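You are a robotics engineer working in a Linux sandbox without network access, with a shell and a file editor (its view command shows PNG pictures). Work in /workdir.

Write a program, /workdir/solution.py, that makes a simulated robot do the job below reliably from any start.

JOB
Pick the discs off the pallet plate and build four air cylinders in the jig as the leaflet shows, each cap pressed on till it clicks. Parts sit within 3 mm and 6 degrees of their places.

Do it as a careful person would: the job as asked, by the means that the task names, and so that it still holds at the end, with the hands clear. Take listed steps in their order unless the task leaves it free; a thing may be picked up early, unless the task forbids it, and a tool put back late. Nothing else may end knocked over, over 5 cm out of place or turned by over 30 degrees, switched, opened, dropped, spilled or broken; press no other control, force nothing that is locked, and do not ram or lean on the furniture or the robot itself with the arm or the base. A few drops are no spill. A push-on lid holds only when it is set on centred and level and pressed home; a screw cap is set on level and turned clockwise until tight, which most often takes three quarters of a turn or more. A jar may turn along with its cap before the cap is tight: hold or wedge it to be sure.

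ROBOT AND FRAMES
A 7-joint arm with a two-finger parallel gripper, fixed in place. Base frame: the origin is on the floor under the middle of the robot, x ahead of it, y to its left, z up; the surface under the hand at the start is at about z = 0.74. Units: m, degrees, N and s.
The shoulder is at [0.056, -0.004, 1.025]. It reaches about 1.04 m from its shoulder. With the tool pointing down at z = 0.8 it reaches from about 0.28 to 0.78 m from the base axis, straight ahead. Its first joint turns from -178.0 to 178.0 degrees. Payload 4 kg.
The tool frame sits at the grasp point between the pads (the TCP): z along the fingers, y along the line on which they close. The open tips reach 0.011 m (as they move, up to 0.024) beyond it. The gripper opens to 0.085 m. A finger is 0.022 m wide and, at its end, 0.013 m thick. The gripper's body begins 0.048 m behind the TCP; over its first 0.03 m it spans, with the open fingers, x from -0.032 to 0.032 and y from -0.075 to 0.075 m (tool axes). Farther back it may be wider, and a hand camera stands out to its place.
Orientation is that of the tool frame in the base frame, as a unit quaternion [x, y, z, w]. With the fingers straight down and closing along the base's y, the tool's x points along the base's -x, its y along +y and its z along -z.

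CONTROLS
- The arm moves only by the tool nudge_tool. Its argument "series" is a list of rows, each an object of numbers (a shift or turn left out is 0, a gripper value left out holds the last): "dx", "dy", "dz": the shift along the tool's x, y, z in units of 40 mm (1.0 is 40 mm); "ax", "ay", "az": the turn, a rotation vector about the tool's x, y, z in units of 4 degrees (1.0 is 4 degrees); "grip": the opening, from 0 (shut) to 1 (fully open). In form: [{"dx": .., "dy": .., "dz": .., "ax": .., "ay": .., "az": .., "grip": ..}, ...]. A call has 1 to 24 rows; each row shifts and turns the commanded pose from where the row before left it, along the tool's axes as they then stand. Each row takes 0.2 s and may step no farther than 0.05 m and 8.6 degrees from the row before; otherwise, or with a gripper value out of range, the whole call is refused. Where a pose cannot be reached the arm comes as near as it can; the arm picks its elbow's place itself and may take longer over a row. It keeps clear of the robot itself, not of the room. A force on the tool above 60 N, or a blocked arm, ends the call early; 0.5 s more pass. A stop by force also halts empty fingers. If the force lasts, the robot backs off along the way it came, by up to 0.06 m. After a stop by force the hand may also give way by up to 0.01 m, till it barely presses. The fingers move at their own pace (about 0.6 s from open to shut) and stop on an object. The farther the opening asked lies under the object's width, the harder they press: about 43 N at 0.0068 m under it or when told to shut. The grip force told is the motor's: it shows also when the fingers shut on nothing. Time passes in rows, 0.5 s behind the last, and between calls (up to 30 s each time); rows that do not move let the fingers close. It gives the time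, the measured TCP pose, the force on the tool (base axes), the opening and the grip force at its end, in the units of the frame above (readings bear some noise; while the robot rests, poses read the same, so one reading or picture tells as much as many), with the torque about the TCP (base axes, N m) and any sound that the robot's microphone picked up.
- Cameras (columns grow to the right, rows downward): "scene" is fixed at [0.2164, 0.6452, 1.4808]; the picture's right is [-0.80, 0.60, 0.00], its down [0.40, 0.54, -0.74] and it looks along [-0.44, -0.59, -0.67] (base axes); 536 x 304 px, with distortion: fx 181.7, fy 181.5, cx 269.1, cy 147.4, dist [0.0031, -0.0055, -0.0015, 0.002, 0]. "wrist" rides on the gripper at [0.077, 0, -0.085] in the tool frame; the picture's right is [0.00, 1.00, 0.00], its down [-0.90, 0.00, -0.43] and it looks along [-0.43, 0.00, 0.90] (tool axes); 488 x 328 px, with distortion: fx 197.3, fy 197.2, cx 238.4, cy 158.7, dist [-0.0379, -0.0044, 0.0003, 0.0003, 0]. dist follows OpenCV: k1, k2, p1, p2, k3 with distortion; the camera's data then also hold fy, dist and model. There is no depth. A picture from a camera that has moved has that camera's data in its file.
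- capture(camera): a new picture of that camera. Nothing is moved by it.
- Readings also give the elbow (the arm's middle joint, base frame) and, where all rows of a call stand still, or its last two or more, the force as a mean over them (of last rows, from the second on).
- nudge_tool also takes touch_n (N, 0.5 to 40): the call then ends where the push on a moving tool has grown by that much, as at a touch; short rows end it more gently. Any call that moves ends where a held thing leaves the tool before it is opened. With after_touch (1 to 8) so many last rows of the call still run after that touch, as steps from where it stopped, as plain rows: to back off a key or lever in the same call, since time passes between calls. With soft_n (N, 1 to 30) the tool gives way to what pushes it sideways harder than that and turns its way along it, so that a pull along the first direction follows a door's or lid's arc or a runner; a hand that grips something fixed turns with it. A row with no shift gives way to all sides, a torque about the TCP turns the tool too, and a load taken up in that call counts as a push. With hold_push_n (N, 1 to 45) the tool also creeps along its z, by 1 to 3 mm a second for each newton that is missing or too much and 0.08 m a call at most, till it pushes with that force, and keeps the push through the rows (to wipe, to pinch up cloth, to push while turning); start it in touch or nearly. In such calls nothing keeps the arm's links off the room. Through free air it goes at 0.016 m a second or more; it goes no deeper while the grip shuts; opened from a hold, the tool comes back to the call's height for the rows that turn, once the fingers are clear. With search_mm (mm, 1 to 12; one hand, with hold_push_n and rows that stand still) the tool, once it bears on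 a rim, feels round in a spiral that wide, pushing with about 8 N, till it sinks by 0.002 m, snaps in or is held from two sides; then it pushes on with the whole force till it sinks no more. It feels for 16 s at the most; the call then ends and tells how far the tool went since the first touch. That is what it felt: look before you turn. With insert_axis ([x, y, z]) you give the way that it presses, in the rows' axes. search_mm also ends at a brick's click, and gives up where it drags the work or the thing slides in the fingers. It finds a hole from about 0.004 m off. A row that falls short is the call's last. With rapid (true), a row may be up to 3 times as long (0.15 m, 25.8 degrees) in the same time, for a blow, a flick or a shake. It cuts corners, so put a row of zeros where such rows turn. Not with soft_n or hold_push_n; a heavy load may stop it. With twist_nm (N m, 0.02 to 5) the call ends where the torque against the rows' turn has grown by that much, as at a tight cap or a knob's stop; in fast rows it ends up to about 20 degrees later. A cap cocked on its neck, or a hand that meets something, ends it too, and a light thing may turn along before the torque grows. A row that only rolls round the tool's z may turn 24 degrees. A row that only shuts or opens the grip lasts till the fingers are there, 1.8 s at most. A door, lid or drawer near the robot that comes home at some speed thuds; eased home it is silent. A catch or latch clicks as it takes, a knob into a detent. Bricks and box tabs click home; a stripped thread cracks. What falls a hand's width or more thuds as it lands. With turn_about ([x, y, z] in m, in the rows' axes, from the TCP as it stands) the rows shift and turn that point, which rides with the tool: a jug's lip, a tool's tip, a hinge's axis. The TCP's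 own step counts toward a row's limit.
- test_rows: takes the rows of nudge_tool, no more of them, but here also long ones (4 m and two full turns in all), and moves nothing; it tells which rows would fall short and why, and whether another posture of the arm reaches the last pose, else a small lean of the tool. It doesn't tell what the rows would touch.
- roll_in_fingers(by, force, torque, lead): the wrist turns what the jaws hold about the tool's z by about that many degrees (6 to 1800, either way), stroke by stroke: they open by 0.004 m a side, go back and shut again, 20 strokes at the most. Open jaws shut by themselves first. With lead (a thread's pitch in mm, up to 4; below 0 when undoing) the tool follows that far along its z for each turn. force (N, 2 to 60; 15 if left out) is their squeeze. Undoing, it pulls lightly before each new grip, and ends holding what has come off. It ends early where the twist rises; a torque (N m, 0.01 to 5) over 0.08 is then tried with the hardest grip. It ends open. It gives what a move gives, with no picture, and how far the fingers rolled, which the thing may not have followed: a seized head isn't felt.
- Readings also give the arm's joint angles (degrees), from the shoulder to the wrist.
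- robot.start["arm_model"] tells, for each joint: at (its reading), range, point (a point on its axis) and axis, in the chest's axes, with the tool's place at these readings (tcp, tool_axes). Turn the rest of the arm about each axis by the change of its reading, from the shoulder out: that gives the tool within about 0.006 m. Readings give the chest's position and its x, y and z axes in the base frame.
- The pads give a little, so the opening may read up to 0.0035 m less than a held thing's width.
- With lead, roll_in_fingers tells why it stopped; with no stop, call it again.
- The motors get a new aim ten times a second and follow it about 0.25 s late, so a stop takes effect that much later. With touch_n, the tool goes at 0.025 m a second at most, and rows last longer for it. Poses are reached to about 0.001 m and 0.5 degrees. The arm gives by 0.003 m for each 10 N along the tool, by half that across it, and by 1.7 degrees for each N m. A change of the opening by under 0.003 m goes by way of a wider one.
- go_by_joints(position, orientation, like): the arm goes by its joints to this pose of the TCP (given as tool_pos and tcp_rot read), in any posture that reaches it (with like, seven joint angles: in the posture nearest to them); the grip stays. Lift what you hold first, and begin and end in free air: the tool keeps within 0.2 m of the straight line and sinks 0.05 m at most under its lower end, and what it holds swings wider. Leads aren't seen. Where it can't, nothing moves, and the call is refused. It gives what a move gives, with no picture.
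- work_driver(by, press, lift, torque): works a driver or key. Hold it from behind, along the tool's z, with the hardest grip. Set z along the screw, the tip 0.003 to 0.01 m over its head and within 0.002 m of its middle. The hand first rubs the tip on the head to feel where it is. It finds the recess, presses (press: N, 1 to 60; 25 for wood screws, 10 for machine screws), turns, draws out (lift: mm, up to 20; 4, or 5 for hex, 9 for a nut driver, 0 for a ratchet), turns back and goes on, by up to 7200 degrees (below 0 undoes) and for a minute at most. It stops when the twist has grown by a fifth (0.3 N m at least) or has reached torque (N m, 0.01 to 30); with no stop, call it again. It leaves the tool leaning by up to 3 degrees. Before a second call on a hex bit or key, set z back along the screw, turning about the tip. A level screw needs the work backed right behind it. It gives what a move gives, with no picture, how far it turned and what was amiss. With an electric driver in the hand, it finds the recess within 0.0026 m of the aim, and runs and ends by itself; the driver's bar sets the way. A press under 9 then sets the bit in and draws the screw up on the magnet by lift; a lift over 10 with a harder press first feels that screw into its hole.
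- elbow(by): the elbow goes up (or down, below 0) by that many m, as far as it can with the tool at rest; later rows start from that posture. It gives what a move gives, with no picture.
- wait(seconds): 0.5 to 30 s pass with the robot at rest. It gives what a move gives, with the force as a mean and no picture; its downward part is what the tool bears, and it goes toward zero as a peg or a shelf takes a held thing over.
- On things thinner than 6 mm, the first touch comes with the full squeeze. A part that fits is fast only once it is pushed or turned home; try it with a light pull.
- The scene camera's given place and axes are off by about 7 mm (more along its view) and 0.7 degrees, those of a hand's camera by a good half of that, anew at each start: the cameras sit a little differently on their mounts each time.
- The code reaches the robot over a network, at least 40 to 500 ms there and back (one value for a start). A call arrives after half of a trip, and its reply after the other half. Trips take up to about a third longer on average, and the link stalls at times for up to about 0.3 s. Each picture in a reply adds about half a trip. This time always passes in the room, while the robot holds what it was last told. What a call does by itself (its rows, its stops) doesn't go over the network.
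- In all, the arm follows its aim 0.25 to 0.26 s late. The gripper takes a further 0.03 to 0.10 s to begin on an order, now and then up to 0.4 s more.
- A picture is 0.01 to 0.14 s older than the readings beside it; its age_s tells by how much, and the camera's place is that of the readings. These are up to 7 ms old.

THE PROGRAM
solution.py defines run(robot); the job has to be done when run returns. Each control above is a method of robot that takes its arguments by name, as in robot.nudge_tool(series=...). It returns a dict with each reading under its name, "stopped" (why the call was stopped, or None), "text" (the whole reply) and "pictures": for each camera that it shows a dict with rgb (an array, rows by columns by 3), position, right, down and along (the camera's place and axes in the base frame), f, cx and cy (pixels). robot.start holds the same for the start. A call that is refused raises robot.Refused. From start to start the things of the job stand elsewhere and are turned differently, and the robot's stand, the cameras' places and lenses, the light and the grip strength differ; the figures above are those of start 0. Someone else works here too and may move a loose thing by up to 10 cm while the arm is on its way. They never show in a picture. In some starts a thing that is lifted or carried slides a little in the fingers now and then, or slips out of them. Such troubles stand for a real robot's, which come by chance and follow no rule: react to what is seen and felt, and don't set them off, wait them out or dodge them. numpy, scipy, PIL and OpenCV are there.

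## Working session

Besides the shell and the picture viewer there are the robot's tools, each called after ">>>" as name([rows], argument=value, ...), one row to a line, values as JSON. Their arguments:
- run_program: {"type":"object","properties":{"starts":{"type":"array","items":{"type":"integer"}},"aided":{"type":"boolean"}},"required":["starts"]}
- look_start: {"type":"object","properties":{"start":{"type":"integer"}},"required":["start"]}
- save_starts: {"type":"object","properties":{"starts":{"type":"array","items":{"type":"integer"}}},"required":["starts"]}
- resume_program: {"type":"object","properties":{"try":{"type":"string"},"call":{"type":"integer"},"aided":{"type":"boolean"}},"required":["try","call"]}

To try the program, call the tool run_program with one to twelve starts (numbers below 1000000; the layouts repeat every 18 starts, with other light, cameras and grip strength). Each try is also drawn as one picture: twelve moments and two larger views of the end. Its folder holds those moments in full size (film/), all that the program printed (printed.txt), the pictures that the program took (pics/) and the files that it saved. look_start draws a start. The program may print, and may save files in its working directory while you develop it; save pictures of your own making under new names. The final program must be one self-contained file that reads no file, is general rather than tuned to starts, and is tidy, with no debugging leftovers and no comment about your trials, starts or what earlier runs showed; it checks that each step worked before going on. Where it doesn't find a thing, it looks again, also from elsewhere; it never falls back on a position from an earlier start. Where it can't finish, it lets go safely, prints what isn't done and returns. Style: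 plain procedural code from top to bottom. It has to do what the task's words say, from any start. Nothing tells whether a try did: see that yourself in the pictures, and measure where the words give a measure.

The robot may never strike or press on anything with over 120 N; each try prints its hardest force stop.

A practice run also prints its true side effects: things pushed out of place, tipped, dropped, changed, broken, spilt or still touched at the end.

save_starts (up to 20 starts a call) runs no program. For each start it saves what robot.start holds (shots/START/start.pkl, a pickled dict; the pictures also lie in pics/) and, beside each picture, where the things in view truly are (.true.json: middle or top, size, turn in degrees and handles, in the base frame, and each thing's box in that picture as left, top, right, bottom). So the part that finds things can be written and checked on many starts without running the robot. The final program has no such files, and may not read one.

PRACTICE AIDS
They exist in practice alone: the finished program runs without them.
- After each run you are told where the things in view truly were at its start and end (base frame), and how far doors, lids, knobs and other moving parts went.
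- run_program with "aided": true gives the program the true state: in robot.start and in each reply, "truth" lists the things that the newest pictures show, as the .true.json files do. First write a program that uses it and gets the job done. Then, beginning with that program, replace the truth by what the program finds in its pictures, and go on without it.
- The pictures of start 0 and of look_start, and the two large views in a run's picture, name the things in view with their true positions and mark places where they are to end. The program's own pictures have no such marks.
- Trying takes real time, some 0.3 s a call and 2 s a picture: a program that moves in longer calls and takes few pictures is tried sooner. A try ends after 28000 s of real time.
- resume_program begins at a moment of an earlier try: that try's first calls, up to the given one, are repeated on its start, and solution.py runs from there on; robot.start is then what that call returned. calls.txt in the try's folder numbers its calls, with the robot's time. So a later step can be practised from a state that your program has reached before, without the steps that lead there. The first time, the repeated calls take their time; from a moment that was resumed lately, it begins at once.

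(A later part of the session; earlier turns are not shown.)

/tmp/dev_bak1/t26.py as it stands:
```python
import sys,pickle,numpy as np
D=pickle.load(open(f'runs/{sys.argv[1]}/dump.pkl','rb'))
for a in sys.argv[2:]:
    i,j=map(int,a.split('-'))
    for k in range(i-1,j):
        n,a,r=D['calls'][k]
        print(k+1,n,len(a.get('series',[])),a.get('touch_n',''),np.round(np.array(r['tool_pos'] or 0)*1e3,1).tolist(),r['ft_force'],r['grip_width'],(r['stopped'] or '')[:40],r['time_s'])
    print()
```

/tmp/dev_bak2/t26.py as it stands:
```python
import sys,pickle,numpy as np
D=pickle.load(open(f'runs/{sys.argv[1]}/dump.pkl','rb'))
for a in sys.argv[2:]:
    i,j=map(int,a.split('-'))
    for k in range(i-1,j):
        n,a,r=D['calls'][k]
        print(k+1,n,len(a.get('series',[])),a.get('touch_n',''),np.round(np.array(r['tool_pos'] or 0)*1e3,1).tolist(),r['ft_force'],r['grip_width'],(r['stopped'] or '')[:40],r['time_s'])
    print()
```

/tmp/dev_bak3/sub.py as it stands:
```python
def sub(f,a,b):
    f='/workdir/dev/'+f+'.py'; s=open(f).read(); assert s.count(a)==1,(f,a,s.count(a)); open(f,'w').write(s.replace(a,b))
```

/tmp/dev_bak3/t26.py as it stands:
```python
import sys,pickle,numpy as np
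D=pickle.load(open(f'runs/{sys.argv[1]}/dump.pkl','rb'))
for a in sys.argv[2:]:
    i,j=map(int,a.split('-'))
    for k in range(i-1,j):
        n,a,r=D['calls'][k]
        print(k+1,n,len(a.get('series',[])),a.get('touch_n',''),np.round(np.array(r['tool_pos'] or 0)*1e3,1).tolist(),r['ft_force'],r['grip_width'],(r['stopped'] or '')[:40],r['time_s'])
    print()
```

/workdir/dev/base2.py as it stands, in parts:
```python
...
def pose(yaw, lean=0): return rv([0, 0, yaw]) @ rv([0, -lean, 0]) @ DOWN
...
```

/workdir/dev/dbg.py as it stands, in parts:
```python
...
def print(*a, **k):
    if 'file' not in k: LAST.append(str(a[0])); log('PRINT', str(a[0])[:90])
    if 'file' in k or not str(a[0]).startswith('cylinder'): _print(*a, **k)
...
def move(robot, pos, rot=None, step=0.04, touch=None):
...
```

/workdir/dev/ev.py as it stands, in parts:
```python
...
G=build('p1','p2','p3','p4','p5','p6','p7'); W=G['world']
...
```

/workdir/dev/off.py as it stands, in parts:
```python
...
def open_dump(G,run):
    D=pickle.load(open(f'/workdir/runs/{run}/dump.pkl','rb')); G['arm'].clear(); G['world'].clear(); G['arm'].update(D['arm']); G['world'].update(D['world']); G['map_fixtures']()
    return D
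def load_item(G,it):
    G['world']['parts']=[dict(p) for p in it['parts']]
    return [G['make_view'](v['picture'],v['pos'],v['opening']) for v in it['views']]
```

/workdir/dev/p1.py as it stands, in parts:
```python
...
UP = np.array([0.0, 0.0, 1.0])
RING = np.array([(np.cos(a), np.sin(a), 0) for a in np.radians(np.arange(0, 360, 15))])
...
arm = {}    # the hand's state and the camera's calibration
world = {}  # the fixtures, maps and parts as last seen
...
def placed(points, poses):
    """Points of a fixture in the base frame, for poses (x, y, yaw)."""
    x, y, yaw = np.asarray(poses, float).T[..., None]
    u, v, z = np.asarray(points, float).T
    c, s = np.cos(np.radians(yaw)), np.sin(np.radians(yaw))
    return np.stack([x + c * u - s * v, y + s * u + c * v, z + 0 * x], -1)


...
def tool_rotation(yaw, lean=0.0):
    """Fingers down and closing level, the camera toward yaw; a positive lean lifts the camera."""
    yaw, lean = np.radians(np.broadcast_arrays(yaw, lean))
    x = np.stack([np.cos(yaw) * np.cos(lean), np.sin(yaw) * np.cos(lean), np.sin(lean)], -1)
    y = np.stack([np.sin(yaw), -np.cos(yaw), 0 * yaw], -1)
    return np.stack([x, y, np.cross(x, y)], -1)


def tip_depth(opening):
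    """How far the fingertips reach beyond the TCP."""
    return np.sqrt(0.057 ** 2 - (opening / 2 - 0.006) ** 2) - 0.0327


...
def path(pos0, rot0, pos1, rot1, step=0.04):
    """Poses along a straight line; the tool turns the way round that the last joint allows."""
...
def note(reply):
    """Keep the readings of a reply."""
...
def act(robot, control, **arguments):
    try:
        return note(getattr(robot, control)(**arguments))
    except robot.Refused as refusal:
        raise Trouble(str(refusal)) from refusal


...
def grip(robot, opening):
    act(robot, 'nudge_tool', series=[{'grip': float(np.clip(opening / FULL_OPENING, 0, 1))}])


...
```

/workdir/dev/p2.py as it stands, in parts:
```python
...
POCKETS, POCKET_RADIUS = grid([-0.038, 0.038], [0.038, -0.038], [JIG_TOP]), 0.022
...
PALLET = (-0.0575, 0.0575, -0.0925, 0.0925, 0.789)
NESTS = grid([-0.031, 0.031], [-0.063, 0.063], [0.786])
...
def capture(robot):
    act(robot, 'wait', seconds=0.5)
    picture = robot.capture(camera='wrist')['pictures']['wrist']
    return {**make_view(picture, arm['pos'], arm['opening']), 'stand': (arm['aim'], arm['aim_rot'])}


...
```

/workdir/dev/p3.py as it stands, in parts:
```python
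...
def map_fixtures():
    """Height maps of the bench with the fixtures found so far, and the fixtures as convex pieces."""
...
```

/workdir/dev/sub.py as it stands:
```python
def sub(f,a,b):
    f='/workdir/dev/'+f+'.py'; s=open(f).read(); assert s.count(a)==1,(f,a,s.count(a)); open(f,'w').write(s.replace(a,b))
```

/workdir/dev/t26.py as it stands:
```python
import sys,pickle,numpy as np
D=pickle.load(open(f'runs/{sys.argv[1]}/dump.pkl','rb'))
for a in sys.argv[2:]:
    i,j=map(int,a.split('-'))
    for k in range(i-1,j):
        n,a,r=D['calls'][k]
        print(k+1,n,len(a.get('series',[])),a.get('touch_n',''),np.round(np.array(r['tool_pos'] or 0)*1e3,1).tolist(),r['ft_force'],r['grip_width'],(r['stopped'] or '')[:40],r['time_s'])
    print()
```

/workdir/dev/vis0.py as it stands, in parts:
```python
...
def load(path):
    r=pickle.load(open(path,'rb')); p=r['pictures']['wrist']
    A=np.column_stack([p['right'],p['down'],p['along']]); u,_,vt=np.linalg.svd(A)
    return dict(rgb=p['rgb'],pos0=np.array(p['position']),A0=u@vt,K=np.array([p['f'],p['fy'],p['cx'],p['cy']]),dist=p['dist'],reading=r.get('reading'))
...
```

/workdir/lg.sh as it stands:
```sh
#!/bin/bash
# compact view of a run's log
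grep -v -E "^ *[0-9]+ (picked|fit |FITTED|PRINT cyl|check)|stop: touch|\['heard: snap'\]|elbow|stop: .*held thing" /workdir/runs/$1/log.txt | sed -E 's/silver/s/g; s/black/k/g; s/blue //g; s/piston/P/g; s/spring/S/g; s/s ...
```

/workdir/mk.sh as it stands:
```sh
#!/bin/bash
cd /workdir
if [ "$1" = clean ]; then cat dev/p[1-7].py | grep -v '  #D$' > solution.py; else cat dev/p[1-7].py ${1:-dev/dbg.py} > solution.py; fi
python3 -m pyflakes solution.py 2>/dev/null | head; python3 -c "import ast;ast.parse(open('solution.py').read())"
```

>>> run_program(starts=[67,80,68,58,66,56], aided=true)

```text
start 67: the program ran to its end; ended at 1605 s after 914 calls; force stops 0; side effects: none; picture: runs/025_start67/film.png
truly, at the start (base frame, m): cylinder disc middle [0.609, 0.383, 0.798], turned -90.0 degrees; rod piston middle [0.733, 0.058, 0.755], turned -91.0 degrees; cylinder disc middle [0.671, 0.257, 0.797], turned -90.0 degrees; rod piston middle [0.46, -0.264, 0.755], turned 39.0 degrees; cylinder disc middle [0.671, 0.383, 0.798], turned -90.0 degrees; rod piston middle [0.641, -0.14, 0.763], turned 180.0 degrees; return spring middle [0.854, -0.203, 0.745], turned -86.0 degrees; cylinder disc middle [0.609, 0.257, 0.798], turned -90.0 degrees; rod piston middle [0.701, -0.053, 0.755], turned 147.0 degrees; return spring middle [0.708, -0.361, 0.745], turned 32.0 degrees; cylinder cap middle [0.764, 0.159, 0.744], turned -129.0 degrees; cylinder cap middle [0.512, -0.021, 0.754], turned 147.0 degrees; cylinder cap middle [0.8, -0.257, 0.744], turned 95.0 degrees; cylinder cap middle [0.636, -0.221, 0.753], turned -64.0 degrees; pallet plate middle [0.64, 0.32, 0.767], turned 0.0 degrees
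truly, at the end (base frame, m): cylinder disc middle [0.562, 0.108, 0.768], turned -91.0 degrees; rod piston middle [0.638, 0.032, 0.776], turned -107.0 degrees; cylinder disc middle [0.562, 0.031, 0.767], turned -118.0 degrees; rod piston middle [0.561, 0.03, 0.776], turned 41.0 degrees; cylinder disc middle [0.637, 0.107, 0.768], turned -61.0 degrees; rod piston middle [0.638, 0.107, 0.776], turned -175.0 degrees; cylinder disc middle [0.638, 0.032, 0.768], turned -89.0 degrees; rod piston middle [0.561, 0.108, 0.776], turned 178.0 degrees; cylinder cap middle [0.637, 0.107, 0.781], turned -151.0 degrees; cylinder cap middle [0.638, 0.032, 0.781], turned 174.0 degrees; cylinder cap middle [0.562, 0.031, 0.781], turned 154.0 degrees; cylinder cap middle [0.562, 0.108, 0.781], turned -70.0 degrees; pallet plate middle [0.64, 0.32, 0.767], turned 0.0 degrees; leaflet middle [0.914, 0.07, 0.873], turned -90.0 degrees
All four cylinders are built.

start 80: the program ran to its end; ended at 1264 s after 694 calls; force stops 0; side effects: none; picture: runs/025_start80/film.png
truly, at the start (base frame, m): cylinder disc middle [0.659, 0.283, 0.798], turned -90.0 degrees; rod piston middle [0.927, -0.375, 0.755], turned -129.0 degrees; cylinder disc middle [0.721, 0.157, 0.797], turned -90.0 degrees; rod piston middle [0.629, -0.153, 0.755], turned 92.0 degrees; return spring middle [0.835, -0.357, 0.745], turned -10.0 degrees; cylinder disc middle [0.721, 0.283, 0.798], turned -90.0 degrees; rod piston middle [0.734, -0.143, 0.755], turned 7.0 degrees; return spring middle [0.569, -0.192, 0.745], turned -74.0 degrees; cylinder disc middle [0.659, 0.157, 0.798], turned -90.0 degrees; rod piston middle [0.494, -0.039, 0.755], turned -151.0 degrees; cylinder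 cap middle [0.772, -0.035, 0.744], turned 84.0 degrees; cylinder cap middle [0.729, -0.22, 0.752], turned 172.0 degrees; cylinder cap middle [0.787, 0.032, 0.747], turned 69.0 degrees; cylinder cap middle [0.612, -0.314, 0.752], turned 166.0 degrees; pallet plate middle [0.69, 0.22, 0.767], turned 0.0 degrees
truly, at the end (base frame, m): cylinder disc middle [0.613, 0.007, 0.768], turned -133.0 degrees; rod piston middle [0.687, -0.068, 0.776], turned -46.0 degrees; cylinder disc middle [0.611, -0.068, 0.767], turned -83.0 degrees; rod piston middle [0.689, 0.007, 0.776], turned 116.0 degrees; cylinder disc middle [0.688, 0.008, 0.768], turned -60.0 degrees; rod piston middle [0.61, -0.068, 0.776], turned -8.0 degrees; cylinder disc middle [0.687, -0.068, 0.768], turned -104.0 degrees; rod piston middle [0.613, 0.007, 0.776], turned -151.0 degrees; cylinder cap middle [0.688, 0.008, 0.781], turned 110.0 degrees; cylinder cap middle [0.611, -0.068, 0.779], turned 173.0 degrees; cylinder cap middle [0.687, -0.068, 0.781], turned 60.0 degrees; cylinder cap middle [0.613, 0.007, 0.781], turned 159.0 degrees; pallet plate middle [0.69, 0.22, 0.767], turned 0.0 degrees; leaflet middle [0.948, 0.054, 0.873], turned -90.0 degrees
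All four cylinders are built.

start 68: the program ran to its end; ended at 1336 s after 723 calls; force stops 0; side effects: none; picture: runs/025_start68/film.png
truly, at the start (base frame, m): cylinder disc middle [0.609, 0.333, 0.798], turned -90.0 degrees; rod piston middle [0.8, -0.176, 0.755], turned 92.0 degrees; cylinder disc middle [0.671, 0.207, 0.797], turned -90.0 degrees; rod piston middle [0.747, -0.081, 0.755], turned -47.0 degrees; cylinder disc middle [0.671, 0.333, 0.798], turned -90.0 degrees; rod piston middle [0.649, -0.387, 0.755], turned -162.0 degrees; return spring middle [0.636, -0.183, 0.753], turned -127.0 degrees; cylinder disc middle [0.609, 0.207, 0.798], turned -90.0 degrees; rod piston middle [0.864, -0.198, 0.755], turned 107.0 degrees; return spring middle [0.67, -0.084, 0.745], turned 25.0 degrees; cylinder cap middle [0.575, -0.102, 0.744], turned 36.0 degrees; cylinder cap middle [0.75, -0.362, 0.748], turned -80.0 degrees; cylinder cap middle [0.658, -0.24, 0.752], turned 90.0 degrees; cylinder cap middle [0.64, -0.015, 0.761], turned -122.0 degrees; pallet plate middle [0.64, 0.27, 0.767], turned 0.0 degrees
truly, at the end (base frame, m): cylinder disc middle [0.64, -0.021, 0.777], turned -103.0 degrees; rod piston middle [0.8, -0.176, 0.755], turned 92.0 degrees; return spring middle [0.757, 0.056, 0.745], turned 145.0 degrees; cylinder disc middle [0.562, -0.017, 0.767], turned -96.0 degrees; rod piston middle [0.747, -0.081, 0.755], turned -47.0 degrees; return spring middle [0.71, 0.058, 0.745], turned 160.0 degrees; cylinder disc middle [0.638, 0.057, 0.768], turned -142.0 degrees; rod piston middle [0.649, -0.387, 0.755], turned -162.0 degrees; return spring middle [0.636, -0.183, 0.753], turned -127.0 degrees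; cylinder disc middle [0.562, 0.059, 0.768], turned -105.0 degrees; rod piston middle [0.864, -0.198, 0.755], turned 107.0 degrees; return spring middle [0.67, -0.084, 0.745], turned 25.0 degrees; cylinder cap middle [0.575, -0.102, 0.744], turned 36.0 degrees; cylinder cap middle [0.75, -0.362, 0.748], turned -80.0 degrees; cylinder cap middle [0.658, -0.24, 0.752], turned 90.0 degrees; cylinder cap middle [0.639, -0.017, 0.76], turned -125.0 degrees
Stopped: a part could not be set down.
Not done on cylinder 1: fit the black piston, fit the silver spring, fit the blue cap, press the cap home.
Not done on cylinder 2: fit the silver piston, fit the silver spring, fit the blue cap, press the cap home.
Not done on cylinder 3: fit the silver piston, fit the silver spring, fit the blue cap, press the cap home.
Not done on cylinder 4: fit the red disc, fit the black piston, fit the silver spring, fit the blue cap, press the cap home.

start 58: the program ran to its end; ended at 1211 s after 651 calls; force stops 0; side effects: none; picture: runs/025_start58/film.png
truly, at the start (base frame, m): cylinder disc middle [0.509, 0.333, 0.798], turned -90.0 degrees; rod piston middle [0.659, -0.003, 0.755], turned -129.0 degrees; return spring middle [0.459, -0.257, 0.753], turned -79.0 degrees; cylinder disc middle [0.571, 0.207, 0.797], turned -90.0 degrees; rod piston middle [0.646, -0.263, 0.763], turned -155.0 degrees; return spring middle [0.722, -0.211, 0.745], turned 102.0 degrees; cylinder disc middle [0.571, 0.333, 0.798], turned -90.0 degrees; rod piston middle [0.483, -0.362, 0.76], turned -7.0 degrees; return spring middle [0.585, -0.092, 0.745], turned -7.0 degrees; cylinder disc middle [0.509, 0.207, 0.798], turned -90.0 degrees; rod piston middle [0.338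, -0.144, 0.755], turned 63.0 degrees; return spring middle [0.51, -0.153, 0.753], turned -41.0 degrees; cylinder cap middle [0.402, 0.022, 0.755], turned 144.0 degrees; cylinder cap middle [0.653, -0.069, 0.744], turned -126.0 degrees; cylinder cap middle [0.576, -0.236, 0.752], turned -19.0 degrees; cylinder cap middle [0.707, -0.265, 0.744], turned 178.0 degrees
truly, at the end (base frame, m): cylinder disc middle [0.538, -0.019, 0.768], turned -90.0 degrees; rod piston middle [0.537, -0.019, 0.776], turned -136.0 degrees; cylinder disc middle [0.463, -0.019, 0.767], turned -90.0 degrees; rod piston middle [0.538, 0.056, 0.776], turned -118.0 degrees; cylinder disc middle [0.538, 0.057, 0.768], turned -108.0 degrees; rod piston middle [0.462, -0.018, 0.776], turned -13.0 degrees; cylinder disc middle [0.463, 0.058, 0.768], turned -112.0 degrees; rod piston middle [0.464, 0.058, 0.776], turned 62.0 degrees; cylinder cap middle [0.538, -0.019, 0.781], turned 145.0 degrees; cylinder cap middle [0.463, 0.058, 0.781], turned -115.0 degrees; cylinder cap middle [0.538, 0.057, 0.781], turned -13.0 degrees; cylinder cap middle [0.463, -0.019, 0.781], turned 176.0 degrees; pallet plate middle [0.54, 0.27, 0.767], turned 0.0 degrees; leaflet middle [0.805, 0.03, 0.873], turned -88.0 degrees
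All four cylinders are built.

start 66: the program ran to its end; ended at 1100 s after 619 calls; force stops 0; side effects: none; picture: runs/025_start66/film.png
truly, at the start (base frame, m): cylinder disc middle [0.609, 0.333, 0.798], turned -90.0 degrees; rod piston middle [0.898, -0.261, 0.755], turned 93.0 degrees; return spring middle [0.74, 0.099, 0.745], turned 64.0 degrees; cylinder disc middle [0.671, 0.207, 0.797], turned -90.0 degrees; rod piston middle [0.545, -0.323, 0.76], turned -17.0 degrees; cylinder disc middle [0.671, 0.333, 0.798], turned -90.0 degrees; rod piston middle [0.613, -0.225, 0.763], turned 145.0 degrees; return spring middle [0.67, -0.166, 0.753], turned -14.0 degrees; cylinder disc middle [0.609, 0.207, 0.798], turned -90.0 degrees; rod piston middle [0.594, -0.111, 0.755], turned -142.0 degrees; cylinder cap middle [0.766, -0.058, 0.744], turned -117.0 degrees; cylinder cap middle [0.54, -0.173, 0.746], turned -56.0 degrees; cylinder cap middle [0.784, -0.376, 0.744], turned -146.0 degrees; cylinder cap middle [0.52, -0.251, 0.744], turned -131.0 degrees; pallet plate middle [0.64, 0.27, 0.767], turned 0.0 degrees
truly, at the end (base frame, m): cylinder disc middle [0.637, -0.019, 0.768], turned -83.0 degrees; rod piston middle [0.562, 0.057, 0.776], turned 148.0 degrees; cylinder disc middle [0.563, -0.018, 0.767], turned -89.0 degrees; rod piston middle [0.638, 0.056, 0.776], turned 16.0 degrees; cylinder disc middle [0.638, 0.057, 0.768], turned -97.0 degrees; rod piston middle [0.563, -0.017, 0.776], turned 145.0 degrees; cylinder disc middle [0.562, 0.057, 0.768], turned -105.0 degrees; rod piston middle [0.638, -0.019, 0.776], turned -143.0 degrees; cylinder cap middle [0.563, -0.018, 0.781], turned -64.0 degrees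; cylinder cap middle [0.638, 0.057, 0.781], turned -60.0 degrees; cylinder cap middle [0.637, -0.019, 0.781], turned -111.0 degrees; cylinder cap middle [0.562, 0.057, 0.781], turned -137.0 degrees; pallet plate middle [0.64, 0.27, 0.767], turned 0.0 degrees; leaflet middle [0.911, 0.022, 0.873], turned -90.0 degrees
All four cylinders are built.

start 56: the program ran to its end; ended at 2307 s after 1201 calls; force stops 0; side effects: none; picture: runs/025_start56/film.png
truly, at the start (base frame, m): cylinder disc middle [0.509, 0.383, 0.798], turned -90.0 degrees; rod piston middle [0.722, -0.25, 0.755], turned -56.0 degrees; return spring middle [0.567, -0.128, 0.753], turned 89.0 degrees; cylinder disc middle [0.571, 0.257, 0.797], turned -90.0 degrees; rod piston middle [0.545, -0.184, 0.763], turned -151.0 degrees; return spring middle [0.564, -0.309, 0.747], turned 178.0 degrees; cylinder disc middle [0.571, 0.383, 0.798], turned -90.0 degrees; rod piston middle [0.508, -0.329, 0.755], turned -94.0 degrees; return spring middle [0.595, 0.106, 0.745], turned 85.0 degrees; cylinder disc middle [0.509, 0.257, 0.798], turned -90.0 degrees; rod piston middle [0.648, -0.065, 0.755], turned -19.0 degrees; return spring middle [0.456, -0.181, 0.753], turned 32.0 degrees; cylinder cap middle [0.569, -0.056, 0.744], turned -28.0 degrees; cylinder cap middle [0.618, 0.019, 0.744], turned -139.0 degrees; cylinder cap middle [0.627, -0.358, 0.744], turned 94.0 degrees; cylinder cap middle [0.42, -0.245, 0.744], turned -7.0 degrees
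truly, at the end (base frame, m): cylinder disc middle [0.537, 0.031, 0.768], turned -117.0 degrees; rod piston middle [0.722, -0.25, 0.755], turned -56.0 degrees; cylinder disc middle [0.462, 0.031, 0.767], turned -88.0 degrees; rod piston middle [0.545, -0.184, 0.763], turned -151.0 degrees; return spring middle [0.564, -0.309, 0.747], turned 178.0 degrees; cylinder disc middle [0.571, 0.383, 0.798], turned -90.0 degrees; rod piston middle [0.508, -0.329, 0.755], turned -94.0 degrees; return spring middle [0.595, 0.106, 0.745], turned 85.0 degrees; cylinder disc middle [0.461, 0.108, 0.768], turned -96.0 degrees; rod piston middle [0.648, -0.065, 0.755], turned -19.0 degrees; return spring middle [0.456, -0.181, 0.753], turned 32.0 degrees; cylinder cap middle [0.569, -0.056, 0.744], turned -28.0 degrees; cylinder cap middle [0.618, 0.019, 0.744], turned -139.0 degrees; cylinder cap middle [0.627, -0.358, 0.744], turned 94.0 degrees; cylinder cap middle [0.42, -0.245, 0.744], turned -7.0 degrees; pallet plate middle [0.54, 0.319, 0.767], turned 0.0 degrees
CRASH line 208, in act
    return note(getattr(robot, control)(**arguments))
                ~~~~~~~~~~~~~~~~~~~~~~~^^^^^^^^^^^^^
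  File "solution.py", line 1550, in call
    if len(CALLS) > CAP: raise RuntimeError('call cap')
                         ^^^^^^^^^^^^^^^^^^^^^^^^^^^^^^
RuntimeError: call cap
```

```bash
cd /workdir; ./lg.sh 025_start56 190 | head -50
```

```text
  25 calibrate True [1.1,3.7,1.7,1.4,-0.8,3.4] [499.6,69.6] -0.05 [33.    0.05]
  60 find 17v s S [65,-379,8] T90 L0.32 | s P [46,-254,24] L0.27
  67 find 2v red D [8,315,62] L0.35
  67 grasp red D [8,315,62] L0.35 err[-1.6,1.3,3.5] -> cost 0.0 d1 bite 11.0 yaw 150
  89 TROUBLE c1,D: the D did not go in [462.6,106.5,799] 39.3 [-3,38,-25,110,26,37,81]
  95 set down red D [-100,190,12] L0.35
 109 find 4v 
 109    tests 1di 0.05/-0.00 s 2sh 0.03/0.01 s 3di -0.01/0.01 s 4di 0.01/-0.00 s
 116 find 2v red D [10,185,62] L0.37
 116 grasp red D [10,185,62] L0.37 err[0.3,-2.1,3.5] -> cost 0.2 d1 bite 11.0 yaw 37
 137 TROUBLE c1,D: the D did not go in [461.7,105,798.1] 39.8 [11,35,-5,111,5,34,10]
 144 set down red D [-101,290,12] L0.37
 158 find 4v 
 158    tests 1di 0.05/0.01 s 2sh 0.03/0.01 s 3di 0.00/0.01 s 4di 0.01/0.00 s
 168 find 3v red D [-99,290,13] L0.50
 168 grasp red D [-99,290,13] L0.50 err[0.2,0,0.5] -> cost 0.3 d1 bite 11.0 yaw 75
 186 find 2v k D [73,185,60] L0.28
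 186 grasp k D [73,185,60] L0.28 err[0.2,-2.4,3] -> cost 0.0 d1 bite 11.0 yaw -75
 207 TROUBLE c2,D: the D did not go in [462.9,29.9,794.7] 39.6 [14,35,13,114,-14,33,-66]
 215 set down k D [-100,290,11] L0.28
 230 find 4v 
 230    tests 1di* 0.56/1.00 r 2sh 0.03/0.02 s 3di -0.00/0.02 s 4di 0.01/0.00 s
 240 find 3v k D [-101,292,11] L0.38
 240 grasp k D [-101,292,11] L0.38 err[-0.4,-0.1,0] -> cost 0.4 d1 bite 11.0 yaw 135
 259 find 2v  MISS D [71,313,58] T0
 269 find 3v s D [70,314,62] L0.19
 276 find 2v  MISS D [71,313,58] T0
 286 find 3v s D [70,315,62] L0.20
 293 find 2v  MISS D [71,313,58] T0
 303 find 3v s S [68,-198,14] L0.43 | s P [45,-254,24] L0.26
 304 SEARCH BENCH
 351 find 15v s S [66,-378,8] T90 L0.30 | s P [45,-254,24] L0.29 MISS D [71,313,58] T0
 365 find 4v 
 365    tests 1di* 0.55/0.99 r 2sh* 0.52/1.02 b 3di 0.01/0.04 s 4di 0.01/0.04 s
 366 SEARCH BENCH
 415 find 15v s S [65,-379,8] T90 L0.27 | s P [45,-254,24] L0.26 MISS D [71,313,58] T0
 429 find 4v 
 429    tests 1di* 0.55/0.99 r 2sh* 0.51/1.01 b 3di -0.00/0.01 s 4di 0.01/-0.00 s
 430 SEARCH BENCH
 476 find 15v s D [69,316,62] L0.18 | s S [64,-379,8] T90 L0.32 | s P [45,-254,24] L0.29
 489 find 4v 
 489    tests 1di* 0.54/0.99 r 2sh* 0.53/1.03 b 3di 0.00/0.02 s 4di 0.01/0.02 s
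 490 SEARCH BENCH
 536 find 15v s D [69,312,62] L0.23
 550 find 4v 
 550    tests 1di* 0.55/0.99 r 2sh* 0.52/1.02 b 3di -0.01/0.01 s 4di 0.01/-0.00 s
 561 find 3v red D [-41,160,13] L0.42
 561 grasp red D [-41,160,13] L0.42 err[0.7,0.1,0.5] -> cost 0.0 d1 bite 11.0 yaw 52
 569 TROUBLE c4,D: the held thing left the  [514,86.2,834.8] 32.7 [-0,37,-17,100,14,46,34]
 582 find 3v cap [118,-51,4] L0.46 | red D [16,52,35] L0.53 | s S [96,36,6] L0.34
```

```bash
cd /workdir; ./lg.sh 025_start68 190 | head -60
```

```text
  25 calibrate True [-5.4,0.6,3.2,-2.5,1.8,5] [599.7,19.7] -0.11 [33.    0.09]
  63 find 17v s D [70,313,59] L0.29 | cap [151,-382,8] T15 L0.48 | s S [155,-362,6] L0.25 | s S [131,-375,9] T74 L0.21
  71 find 2v red D [10,188,59] L0.49
  71 grasp red D [10,188,59] L0.49 err[0.4,0.7,0.5] -> cost 0.0 d1 bite 11.0 yaw 135
  94 find 2v k D [71,188,57] L0.44
  94 grasp k D [71,188,57] L0.44 err[-0.2,0.4,0] -> cost 0.3 d1 bite 11.0 yaw 45
 115 TROUBLE c2,D: the D did not go in [563.3,-20.1,794.4] 40.3 [1,43,6,94,-6,44,52]
 121 set down k D [-119,-160,11] L0.44
 134 find 4v cap [41,-35,20] L0.41
 134    tests 1di* 0.52/0.96 r 2sh 0.04/0.01 s 3di -0.00/0.01 s 4di 0.08/0.01 s
 145 find 3v k D [-119,-160,11] L0.41
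 145 grasp k D [-119,-160,11] L0.41 err[0.3,-0.5,0] -> cost 0.2 d1 bite 11.0 yaw 14
 163 find 2v red D [10,314,59] L0.51 | s D [71,313,59] L0.29
 163 grasp s D [71,313,59] L0.29 err[-0.5,-0.6,0.5] -> cost 2.1 d1 bite 8.0 yaw 172
 189 find 4v cap [41,-35,20] L0.41
 189    tests 1di* 0.51/0.95 r 2sh* 0.51/0.99 b 3di* 0.25/0.63 s 4di 0.08/0.01 s
 189 grasp cap [41,-35,20] L0.41 err[0.2,-0.6,-1] T4 -> cost 6.0 d1 bite 1.0 yaw -105
 198 TROUBLE c4,D: the fingers did not close on the part [641.9,-15.3,786.4] 54.1 [8,53,19,75,-18,55,-91]
 215 find 4v cap [40,-37,20] L0.41
 215    tests 1di* 0.51/0.95 r 2sh* 0.50/0.98 b 3di* 0.21/0.60 s 4di 0.11/0.15 s
 215 grasp cap [40,-37,20] L0.41 err[0.7,-0.2,-1] T3 -> cost 6.1 d1 bite 1.0 yaw -82
 223 TROUBLE c4,D: the fingers did not close on the part [640.5,-17.5,786.8] 54.5 [5,52,12,76,-12,54,-72]
 239 find 4v cap [37,-37,20] L0.40
 239    tests 1di* 0.52/0.97 r 2sh* 0.51/0.99 b 3di* 0.24/0.62 s 4di 0.14/0.29 s
 239 grasp cap [37,-37,20] L0.40 err[-0,0.8,-0] -> cost 6.4 d1 bite 1.0 yaw 0
 247 TROUBLE c4,D: the fingers did not close on the part [636.8,-16,783.1] 54.4 [-6,52,-8,76,8,53,-4]
 256 find 2v red D [10,313,59] L0.47
 256 grasp red D [10,313,59] L0.47 err[0.2,-0.5,0.5] -> cost 0.6 d1 bite 11.0 yaw 45
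 277 TROUBLE c4,D: the D did not go in [639.1,-19.9,798.7] 40.1 [-11,52,-18,75,17,56,36]
 285 set down red D [-119,-160,12] L0.47
 298 find 4v cap [38,-37,20] L0.41
 298    tests 1di* 0.51/0.96 r 2sh* 0.52/1.00 b 3di* 0.22/0.60 s 4di 0.14/0.27 s
 308 find 3v red D [-118,-160,13] L0.47
 308 grasp red D [-118,-160,13] L0.47 err[0.3,0.2,0.5] -> cost 0.3 d1 bite 11.0 yaw -14
 329 TROUBLE c4,D: the D did not go in [638.3,-18.8,798.2] 39.7 [-8,52,-13,75,12,55,-22]
 337 set down red D [-122,-158,12] L0.47
 351 find 4v cap [37,-37,20] L0.41
 351    tests 1di* 0.53/0.97 r 2sh* 0.51/0.99 b 3di* 0.25/0.63 s 4di 0.14/0.26 s
 362 find 3v red D [-122,-158,13] L0.46
 362 grasp red D [-122,-158,13] L0.46 err[-0.2,0.3,0.5] -> cost 0.1 d1 bite 11.0 yaw 75
 383 TROUBLE c4,D: the D did not go in [639,-18.8,798.3] 39.5 [-14,53,-24,75,23,57,61]
 391 set down red D [-121,-159,12] L0.46
 404 find 4v cap [37,-37,20] L0.41
 404    tests 1di* 0.52/0.96 r 2sh* 0.51/0.99 b 3di* 0.23/0.61 s 4di 0.14/0.27 s
 414 find 3v red D [-121,-159,13] L0.47
 414 grasp red D [-121,-159,13] L0.47 err[0.1,-0.4,0.5] -> cost 0.3 d1 bite 11.0 yaw -14
 435 TROUBLE c4,D: the D did not go in [639.7,-20.6,796] 39.5 [-6,51,-6,75,6,54,-17]
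 443 set down red D [-120,-159,12] L0.47
 457 find 4v cap [38,-36,20] L0.42
 457    tests 1di* 0.53/0.97 r 2sh* 0.51/0.99 b 3di* 0.26/0.63 s 4di 0.14/0.26 s
 468 find 3v red D [-120,-159,13] L0.47
 468 grasp red D [-120,-159,13] L0.47 err[-0.4,-0.6,0.5] -> cost 0.2 d1 bite 11.0 yaw -45
 489 TROUBLE c4,D: the D did not go in [639.4,-19.9,798.4] 39.8 [-3,51,-2,75,2,54,-44]
 497 set down red D [-120,-159,12] L0.47
 511 find 4v cap [39,-37,20] L0.40
 511    tests 1di* 0.52/0.96 r 2sh* 0.51/0.98 b 3di* 0.24/0.63 s 4di 0.13/0.25 s
 521 find 3v red D [-120,-159,13] L0.47
 521 grasp red D [-120,-159,13] L0.47 err[-0.5,-0.6,0.5] -> cost 0.3 d1 bite 11.0 yaw 29
 542 TROUBLE c4,D: the D did not go in [637.4,-22.9,799.4] 39.6 [-6,51,-7,75,7,54,27]
 550 set down red D [-121,-159,12] L0.47
```

```bash
cd /workdir; ls runs | grep -E "start(14|32|50|68)$"; for r in 015_start32 018_start50; do grep -n -A4 -E "grasp blue cap \[(3|4)[0-9], -3" runs/$r/log.txt | cut -c1-190 | head -12; done; python3 dev/t26.py 025_start68 189-248 | cut -c1-170 | grep -v -E "capture|wait" | awk 'NR<12 || NR>36'
```

```text
014_start32
015_start32
018_start50
025_start68
10:  74 grasp blue cap [41, -36, 20] T0 L0.42 err[0.0, -0.3, -1.0] T4 -> cost 6.0 direct 1 bite 1.0 open 54 yaw -105 lean 0 roll 0 (2.2s)
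11-  75     elbow [24.0, 48.0, 42.0, 84.0, -34.0, 61.0, -80.0] -> [12.0, 43.0, 20.0, 84.0, -17.0, 56.0, -93.0]
12-  78     stop: touch [639.4, -15.5, 782.0] [0.4, 0.4, 0.8] 54.4
13-  81 picked width 39.5 in hand [0.4, -0.0, 24.7] joints [8.0, 51.0, 19.0, 75.0, -18.0, 57.0, -91.0]
14-  85     stop: touch [478.7, -140.6, 768.7] [-0.1, 1.7, 0.7] 39.5
190 nudge_tool 1  [595.3, 13.3, 842.3] [-0.6, -0.4, 0.2] 0.0547  391.3
191 elbow 0  [595.5, 13.4, 842.5] [-0.4, -0.4, -0.2] 0.0547  393.0
192 nudge_tool 1  [618.0, -0.5, 824.0] [0.3, 0.6, -0.6] 0.0547  393.9
193 nudge_tool 1  [639.1, -14.5, 813.8] [-0.3, -0.3, 0.2] 0.0547  394.9
194 nudge_tool 1  [640.0, -15.5, 800.3] [0.1, 0.4, -0.1] 0.0547  395.9
195 nudge_tool 7 3 [641.3, -14.9, 782.2] [-0.3, 0.8, 0.3] 0.0547 stopped in row 7: the force on the tool  398.3
196 nudge_tool 1  [641.3, -15.2, 783.2] [-0.6, -0.6, 1.4] 0.0547  399.2
197 nudge_tool 1  [642.1, -15.3, 786.5] [-0.2, -0.9, 5.4] 0.0324  400.6
198 nudge_tool 1  [641.9, -15.3, 786.4] [-0.3, 0.6, 0.8] 0.0541  402.1
199 nudge_tool 2  [640.2, -14.7, 803.0] [-0.1, -0.1, -0.3] 0.0541  403.2
200 nudge_tool 3  [638.8, -15.6, 834.0] [-0.4, -0.4, -0.3] 0.0541  404.5
242 nudge_tool 6  [637.6, -16.9, 813.3] [0.6, 0.3, 0.5] 0.0546  486.5
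243 nudge_tool 1  [636.5, -17.8, 802.1] [0.7, 0.1, 0.6] 0.0546  487.4
244 nudge_tool 7 3 [636.6, -16.7, 782.2] [-0.2, -0.2, 0.9] 0.0546 stopped in row 7: the force on the tool  489.8
245 nudge_tool 1  [637.2, -16.5, 783.4] [-1.0, 0.3, -0.4] 0.0546  490.8
246 nudge_tool 1  [637.9, -17.3, 785.6] [0.1, -1.8, 2.9] 0.0324  492.1
247 nudge_tool 1  [636.8, -16.0, 783.1] [-0.9, 0.4, 0.9] 0.0544  493.3
248 nudge_tool 2  [636.1, -16.2, 804.3] [0.6, 0.4, 0.4] 0.0544  494.4
grep: runs/015_start32/log.txt: No such file or directory
```

```bash
cd /workdir; python3 - <<'E'
import pickle,glob,numpy as np
for r in sorted(glob.glob('runs/02[0-5]_start*')):
    try: D=pickle.load(open(r+'/dump.pkl','rb'))
    except Exception: continue
    w=D['world']; print(r[5:],np.round((w['pallet']-w['jig']-[0.04,0.25,0])*[1e3,1e3,1],1),np.round(w['pallet'][2],1),np.round(w['jig'][2],2))
E
cat dev/t29.py
```

```text
020_start27 [-0.1  1.9 -0.5] -0.6 -0.16
020_start34 [ 1.4  2.2 -0.6] -0.5 0.08
021_start27 [ 0.8  2.4 -0.3] -0.7 -0.41
021_start34 [ 0.9  1.7 -0.6] -0.8 -0.26
022_start24 [-0.4  1.4 -0.3] -1.0 -0.67
022_start26 [-0.5  0.5  0.6] 0.4 -0.19
023_start49 [0.4 3.1 0.2] 0.6 0.39
023_start62 [ 0.1 -0.3  0.3] -0.0 -0.28
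024_start54 [-0.4  2.  -1.5] -0.3 1.13
024_start57 [-0.1  1.9 -0.7] 0.2 0.92
025_start56 [0.  7.8 0.2] 0.1 -0.05
025_start58 [0.  2.6 0. ] -0.4 -0.45
025_start66 [-0.5  0.5 -0.1] -0.2 -0.08
025_start67 [-0.3  1.9  1. ] 0.2 -0.76
025_start68 [ 0.5  0.9 -0.2] -0.3 -0.11
025_start80 [0.4 0.9 0.3] 0.1 -0.22
import sys; sys.path.insert(0,'dev')
from off import *
import cv2
G=build('p1','p2','p3','p4','p5','p6','p7')
rows=[]
for a in sys.argv[1:]:
    run,c,x,y,z=a.split(',')
    D=open_dump(G,run); J=G['world']['jig']
    it=[d for d in D['dump'] if d['call']==int(c)][0]
    V=load_item(G,it); cen=np.array([J[0]+float(x)/1e3,J[1]+float(y)/1e3,.74+float(z)/1e3])
    V=G['best_views'](V,cen) or V
    print(c,[(t['name'].split()[1],np.rint((t['centre']-np.r_[J[:2],.74])*1e3).tolist(),t['tilt']) for t in it['truth'] if np.abs(t['centre'][:2]-cen[:2]).max()<0.06])
    rows.append(np.hstack([overlay(G,v,'cap',np.r_[cen,0,0,1],0.04,170,False) for v in (V*3)[:3]]))
if len(rows)%2: rows.append(rows[0]*0)
cv2.imwrite('v/a.png',np.vstack([np.hstack(rows[k:k+2]) for k in range(0,len(rows),2)])[...,::-1])
```

```bash
cd /workdir; cat > dev/t37.py <<'E'
import sys; sys.path.insert(0,'/workdir/dev')
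from ev import *
import cv2
D=open_dump(G,sys.argv[1]); it=D['dump'][0]; V=load_item(G,it); P=W['pallet']; c=np.r_[P[:2],.79]
ims=[]
for k,v in enumerate(V):
    uv=G['project'](v,c); fr=G['sample'](v['free'],G['project'](v,G['placed'](G['outline'](*G['PALLET'],[0]),P)[None])).mean()
    if fr<0.3: continue
    im=v['rgb'].copy(); g=(v['green']*255).astype(np.uint8)
    for q in G['project'](v,G['placed'](G['outline'](*G['PALLET'],[0]),P)): cv2.circle(im,(int(q[0]),int(q[1])),1,(255,0,255),-1)
    ims.append(np.hstack([im,np.dstack([g]*3)])[:, :]); print(k,round(fr,2),np.round(v['pos']-c,2))
ims=[cv2.resize(i,None,fx=.7,fy=.7,interpolation=cv2.INTER_AREA) for i in ims][-6:]
if len(ims)%2: ims.append(ims[0]*0)
cv2.imwrite('v/a.png',np.vstack([np.hstack(ims[k:k+2]) for k in range(0,len(ims),2)])[...,::-1])
E
python3 dev/t37.py 025_start56
```

```text
9 0.45 [-0.07 -0.22  0.2 ]
10 1.0 [-0.01  0.13  0.19]
```

View /workdir/v/a.png

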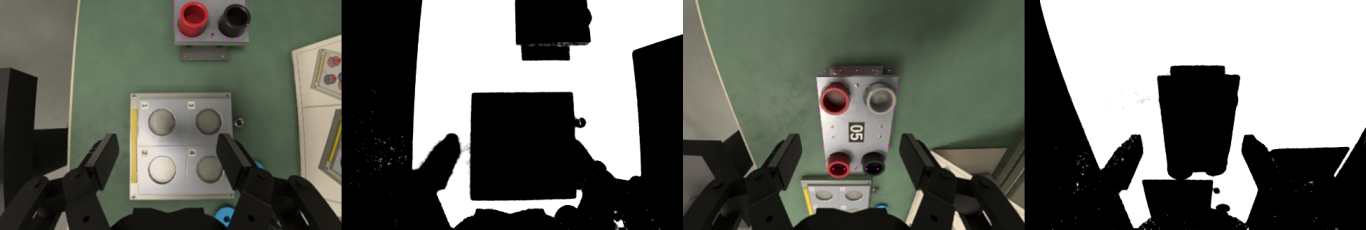

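```bash
cd /workdir; python3 - <<'E'
import sys; sys.path.insert(0,'dev')
from sub import sub
sub('p2',"""               (np.vstack([(-0.031, y, 0.805) + 0.012 * RING[::2] for y in (-0.063, 0.063)]), 'red', 1)]
""","""               *[(np.vstack([nest + z * UP + radius * RING for nest in NESTS[:2] for z in (0.005, 0.024)]), 'red', 1)
                 for radius in (0.014, 0.019)]]
""")
sub('p5',"floor = nest[2] if np.linalg.norm(pose[:2] - nest[:2]) < 0.005 else PALLET[4]","floor = nest[2] if np.abs(pose[:2] - nest[:2]).max() < 0.008 else PALLET[4]")
E
cat > dev/t38.py <<'E'
import sys; sys.path.insert(0,'/workdir/dev')
from ev import *
R=sorted(glob.glob('runs/02[0-9]_start*/dump.pkl'))
for r in R[int(sys.argv[1])::2]:
    D=open_dump(G,r.split('/')[1]); it=D['dump'][0]
    if len(it['views'])<10: continue
    V=load_item(G,it)[:11]; j=W['jig']; T=np.r_[np.round(j[:2]-[0,.02],2)+[0,.02]+[0.04,0.25],0]; old=W['pallet']
    p,v=G['find_fixture'](V,G['PALLET_LOOK'],(j-[.3,.6,30],j+[.4,.6,30]))
    print(r.split('/')[1],np.round((old-T)*[1e3,1e3,1],1),np.round((p-T)*[1e3,1e3,1],1),round(v,2),flush=True)
E
(python3 dev/t38.py 0 > /tmp/a & python3 dev/t38.py 1 >/tmp/b; wait); sort /tmp/a /tmp/b
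```

```text
020_start27 [-0.1  1.6 -0.6] [ 0.1  0.8 -0.1] 0.69
020_start34 [ 0.6  2.1 -0.5] [ 0.4  1.  -0.2] 0.7
021_start27 [ 0.4  2.3 -0.7] [0.2 1.3 0.1] 0.69
021_start34 [ 0.3  1.5 -0.8] [ 0.2  0.6 -0.3] 0.69
022_start24 [-0.6  1.1 -1. ] [0.1 0.3 0. ] 0.68
022_start26 [-1.   0.6  0.4] [-0.4  0.4  0.4] 0.8
023_start49 [-0.1  2.9  0.6] [-0.2 -0.   0.4] 0.75
023_start62 [-0.2 -0.5 -0. ] [-0.  -1.3 -0.2] 0.78
024_start54 [-0.5  1.8 -0.3] [-0.2  0.1 -0.4] 0.71
024_start57 [0.  1.6 0.2] [ 0.1  0.3 -0.1] 0.69
025_start56 [-0.4  7.4  0.1] [0.2 1.1 0. ] 0.71
025_start58 [-0.1  2.3 -0.4] [ 0.1  0.9 -0.1] 0.71
025_start66 [-0.3 -0.2 -0.2] [-0.1 -0.2 -0.2] 0.76
025_start67 [-0.3  1.7  0.2] [0.1 0.3 0.5] 0.77
025_start68 [ 0.2  0.6 -0.3] [ 0.3  0.6 -0.3] 0.8
025_start80 [-0.3  1.1  0.1] [0.4 0.9 0.5] 0.8
```

```bash
cd /workdir; cat > dev/x1.py <<'E'
import pickle
def run(robot):
    D=pickle.load(open('/workdir/runs/025_start68/dump.pkl','rb')); arm.update(D['arm']); world.update(D['world']); arm.update(clicks=0,load=None); map_fixtures(); world['parts']=[]
    r=robot.nudge_tool(series=[{}]); note(r); arm['aim'],arm['aim_rot']=arm['pos'],arm['rot']
    P=placed(POCKETS,world['jig'])[3]
    def cap():
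        T=robot.capture(camera='wrist')['truth']; T=T['things'] if isinstance(T,dict) else T
        C=[t for t in T if t['name']=='cylinder cap' and np.linalg.norm(t['centre'][:2]-P[:2])<0.03]
        return (np.round((C[0]['centre']-P)*1e3,1).tolist(),C[0]['tilt']) if C else None
    rot=tool_rotation(-105); move(robot,np.r_[P[:2],0.86],rot); print(cap())
    for pre,under,gap,yaw in ((0.001,0.0075,.007,-105),(0.001,0.002,.007,-105),(0.003,0.002,.007,-105),(0.003,0.0075,.007,-105),(0.001,0.002,.007,0),(0.003,0.002,.007,0),(0.003,0.0075,.007,0),(0.001,0.0075,.007,0),(0.002,0.001,.004,-60),(0.004,0.003,.004,-60),(0.000,0.002,.004,-60)):
        rot=tool_rotation(yaw); o=0.04+2*gap; grip(robot,o); move(robot,np.r_[P[:2],0.797],rot)
        move(robot,np.r_[P[:2],0.776],rot,0.003,touch=3); z0=arm['pos'][2]
        move(robot,arm['aim']+(tip_depth(0.04)-tip_depth(o)-pre)*UP,rot); z=arm['aim'].copy()
        r=act(robot,'nudge_tool',series=[{'grip':(0.04-under)/0.085}]); s='pre %.0f under %.1f gap %.0f yaw %d: touch %.1f closed z %.1f w %.1f F %.1f gf %.0f'%(pre*1e3,under*1e3,gap*1e3,yaw,z0*1e3,arm['pos'][2]*1e3,arm['opening']*1e3,r['ft_force'][2],r['grip_force'])
        try: move(robot,z+0.012*UP,rot,0.005)
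        except Trouble as t: s+=' LOST'
        print(s,'lifted w %.1f'%(arm['opening']*1e3),cap())
        move(robot,np.r_[P[:2],0.786],rot,0.003,touch=3); grip(robot,0.052); move(robot,np.r_[P[:2],0.8],rot)
E
./mk.sh dev/x1.py
```

```text
(no output)
```

>>> resume_program(try="025_start68", call=189, aided=true)

```text
start 68: the program ran to its end; ended at 510 s after 113 calls; force stops 0; side effects: none; picture: runs/026_start68/film.png
truly, at the start (base frame, m): cylinder disc middle [0.609, 0.333, 0.798], turned -90.0 degrees; rod piston middle [0.8, -0.176, 0.755], turned 92.0 degrees; cylinder disc middle [0.671, 0.207, 0.797], turned -90.0 degrees; rod piston middle [0.747, -0.081, 0.755], turned -47.0 degrees; cylinder disc middle [0.671, 0.333, 0.798], turned -90.0 degrees; rod piston middle [0.649, -0.387, 0.755], turned -162.0 degrees; return spring middle [0.636, -0.183, 0.753], turned -127.0 degrees; cylinder disc middle [0.609, 0.207, 0.798], turned -90.0 degrees; rod piston middle [0.864, -0.198, 0.755], turned 107.0 degrees; return spring middle [0.67, -0.084, 0.745], turned 25.0 degrees; cylinder cap middle [0.575, -0.102, 0.744], turned 36.0 degrees; cylinder cap middle [0.75, -0.362, 0.748], turned -80.0 degrees; cylinder cap middle [0.658, -0.24, 0.752], turned 90.0 degrees; cylinder cap middle [0.64, -0.015, 0.761], turned -122.0 degrees; pallet plate middle [0.64, 0.27, 0.767], turned 0.0 degrees
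truly, at the end (base frame, m): cylinder disc middle [0.609, 0.333, 0.798], turned -90.0 degrees; rod piston middle [0.8, -0.176, 0.755], turned 92.0 degrees; return spring middle [0.757, 0.056, 0.745], turned 145.0 degrees; cylinder disc middle [0.561, -0.018, 0.767], turned -82.0 degrees; rod piston middle [0.747, -0.081, 0.755], turned -47.0 degrees; return spring middle [0.71, 0.058, 0.745], turned 160.0 degrees; cylinder disc middle [0.637, 0.057, 0.768], turned -142.0 degrees; rod piston middle [0.649, -0.387, 0.755], turned -162.0 degrees; return spring middle [0.636, -0.183, 0.753], turned -127.0 degrees; cylinder disc middle [0.562, 0.059, 0.768], turned -105.0 degrees; rod piston middle [0.864, -0.198, 0.755], turned 107.0 degrees; return spring middle [0.67, -0.084, 0.745], turned 25.0 degrees; cylinder cap middle [0.575, -0.102, 0.744], turned 36.0 degrees; cylinder cap middle [0.75, -0.362, 0.748], turned -80.0 degrees; cylinder cap middle [0.658, -0.24, 0.752], turned 90.0 degrees; cylinder cap middle [0.638, -0.017, 0.76], turned -138.0 degrees
([2.4, 3.4, -1.0], 4)
pre 1 under 7.5 gap 7 yaw -105: touch 782.2 closed z 786.8 w 32.8 F 5.7 gf 2 lifted w 32.5 ([-0.6, 1.4, -2.0], 0)
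pre 1 under 2.0 gap 7 yaw -105: touch 782.3 closed z 784.6 w 38.4 F 0.1 gf 1 lifted w 38.4 ([-0.6, 0.4, -2.0], 0)
pre 3 under 2.0 gap 7 yaw -105: touch 782.3 closed z 784.5 w 39.4 F 5.8 gf 4 LOST lifted w 37.9 ([0.4, 0.4, -2.0], 0)
pre 3 under 7.5 gap 7 yaw -105: touch 782.3 closed z 786.5 w 32.7 F 5.4 gf 0 lifted w 32.7 ([-0.6, 0.4, -2.0], 0)
pre 1 under 2.0 gap 7 yaw 0: touch 782.2 closed z 785.4 w 38.7 F 2.8 gf 3 lifted w 37.5 ([-0.6, 0.4, -2.0], 0)
pre 3 under 2.0 gap 7 yaw 0: touch 782.2 closed z 784.6 w 39.7 F 4.8 gf 4 LOST lifted w 38.0 ([-0.6, 0.4, -2.0], 0)
pre 3 under 7.5 gap 7 yaw 0: touch 782.2 closed z 786.8 w 33.2 F 8.9 gf 4 LOST lifted w 32.4 ([0.4, 1.4, 0.0], 7)
pre 1 under 7.5 gap 7 yaw 0: touch 782.2 closed z 787.0 w 32.8 F 4.8 gf 2 lifted w 32.8 ([0.4, -0.6, 3.0], 16)
pre 2 under 1.0 gap 4 yaw -60: touch 783.4 closed z 784.7 w 39.2 F 3.8 gf 1 lifted w 38.9 ([-0.6, -0.6, -1.0], 3)
pre 4 under 3.0 gap 4 yaw -60: touch 783.3 closed z 784.8 w 38.9 F 6.3 gf 6 LOST lifted w 37.3 ([0.4, 0.4, -2.0], 0)
pre 0 under 2.0 gap 4 yaw -60: touch 783.4 closed z 784.6 w 39.2 F 0.4 gf 4 lifted w 39.2 ([0.4, -0.6, 11.0], 1)
```

```bash
cd /workdir; python3 - <<'E'
s=open('dev/x1.py').read()
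i=s.index("    for pre,under")
s=s[:i]+'''    o=0.048
    for lean,under,yaw,pre in [(l,u,y,p) for l,y in ((0,-105),(30,0),(45,0),(55,0),(-30,180-10)) for u,p in ((0.002,0),(0.004,0),(0.0075,0),(0.004,-0.0005))][:16]:
        rot=tool_rotation(yaw,lean); grip(robot,o)
        c=np.array([-0.011*np.sign(lean),0,tip_depth(0.04)]); base=P-rot@c; sink=(tip_depth(0.04)-tip_depth(o))*rot[:,2]
        move(robot,base+0.03*UP,rot); move(robot,base+0.01*UP,rot)
        move(robot,base-0.005*UP,rot,0.002,touch=3); z0=arm['pos'][2]-base[2]
        move(robot,arm['aim']+(-sink[2]-pre)*UP,rot); z=arm['aim'].copy()
        r=act(robot,'nudge_tool',series=[{'grip':(0.04-under)/0.085}]); s='L%d u%.1f p%.1f: t%.1f z%.1f w%.1f F%.0f g%.0f'%(lean,under*1e3,pre*1e3,z0*1e3,(arm['pos']-base)[2]*1e3,arm['opening']*1e3,r['ft_force'][2],r['grip_force'])
        try: move(robot,z+0.012*UP,rot,0.005)
        except Trouble as t: s+=' LOST'
        robot.wait(seconds=0.5); print(s,'w%.1f'%(arm['opening']*1e3),cap())
        move(robot,base+0.002*UP,rot,0.003,touch=3); grip(robot,0.052); move(robot,base+0.03*UP,rot)
'''
open('dev/x1.py','w').write(s)
E
./mk.sh dev/x1.py
```

```text
(no output)
```

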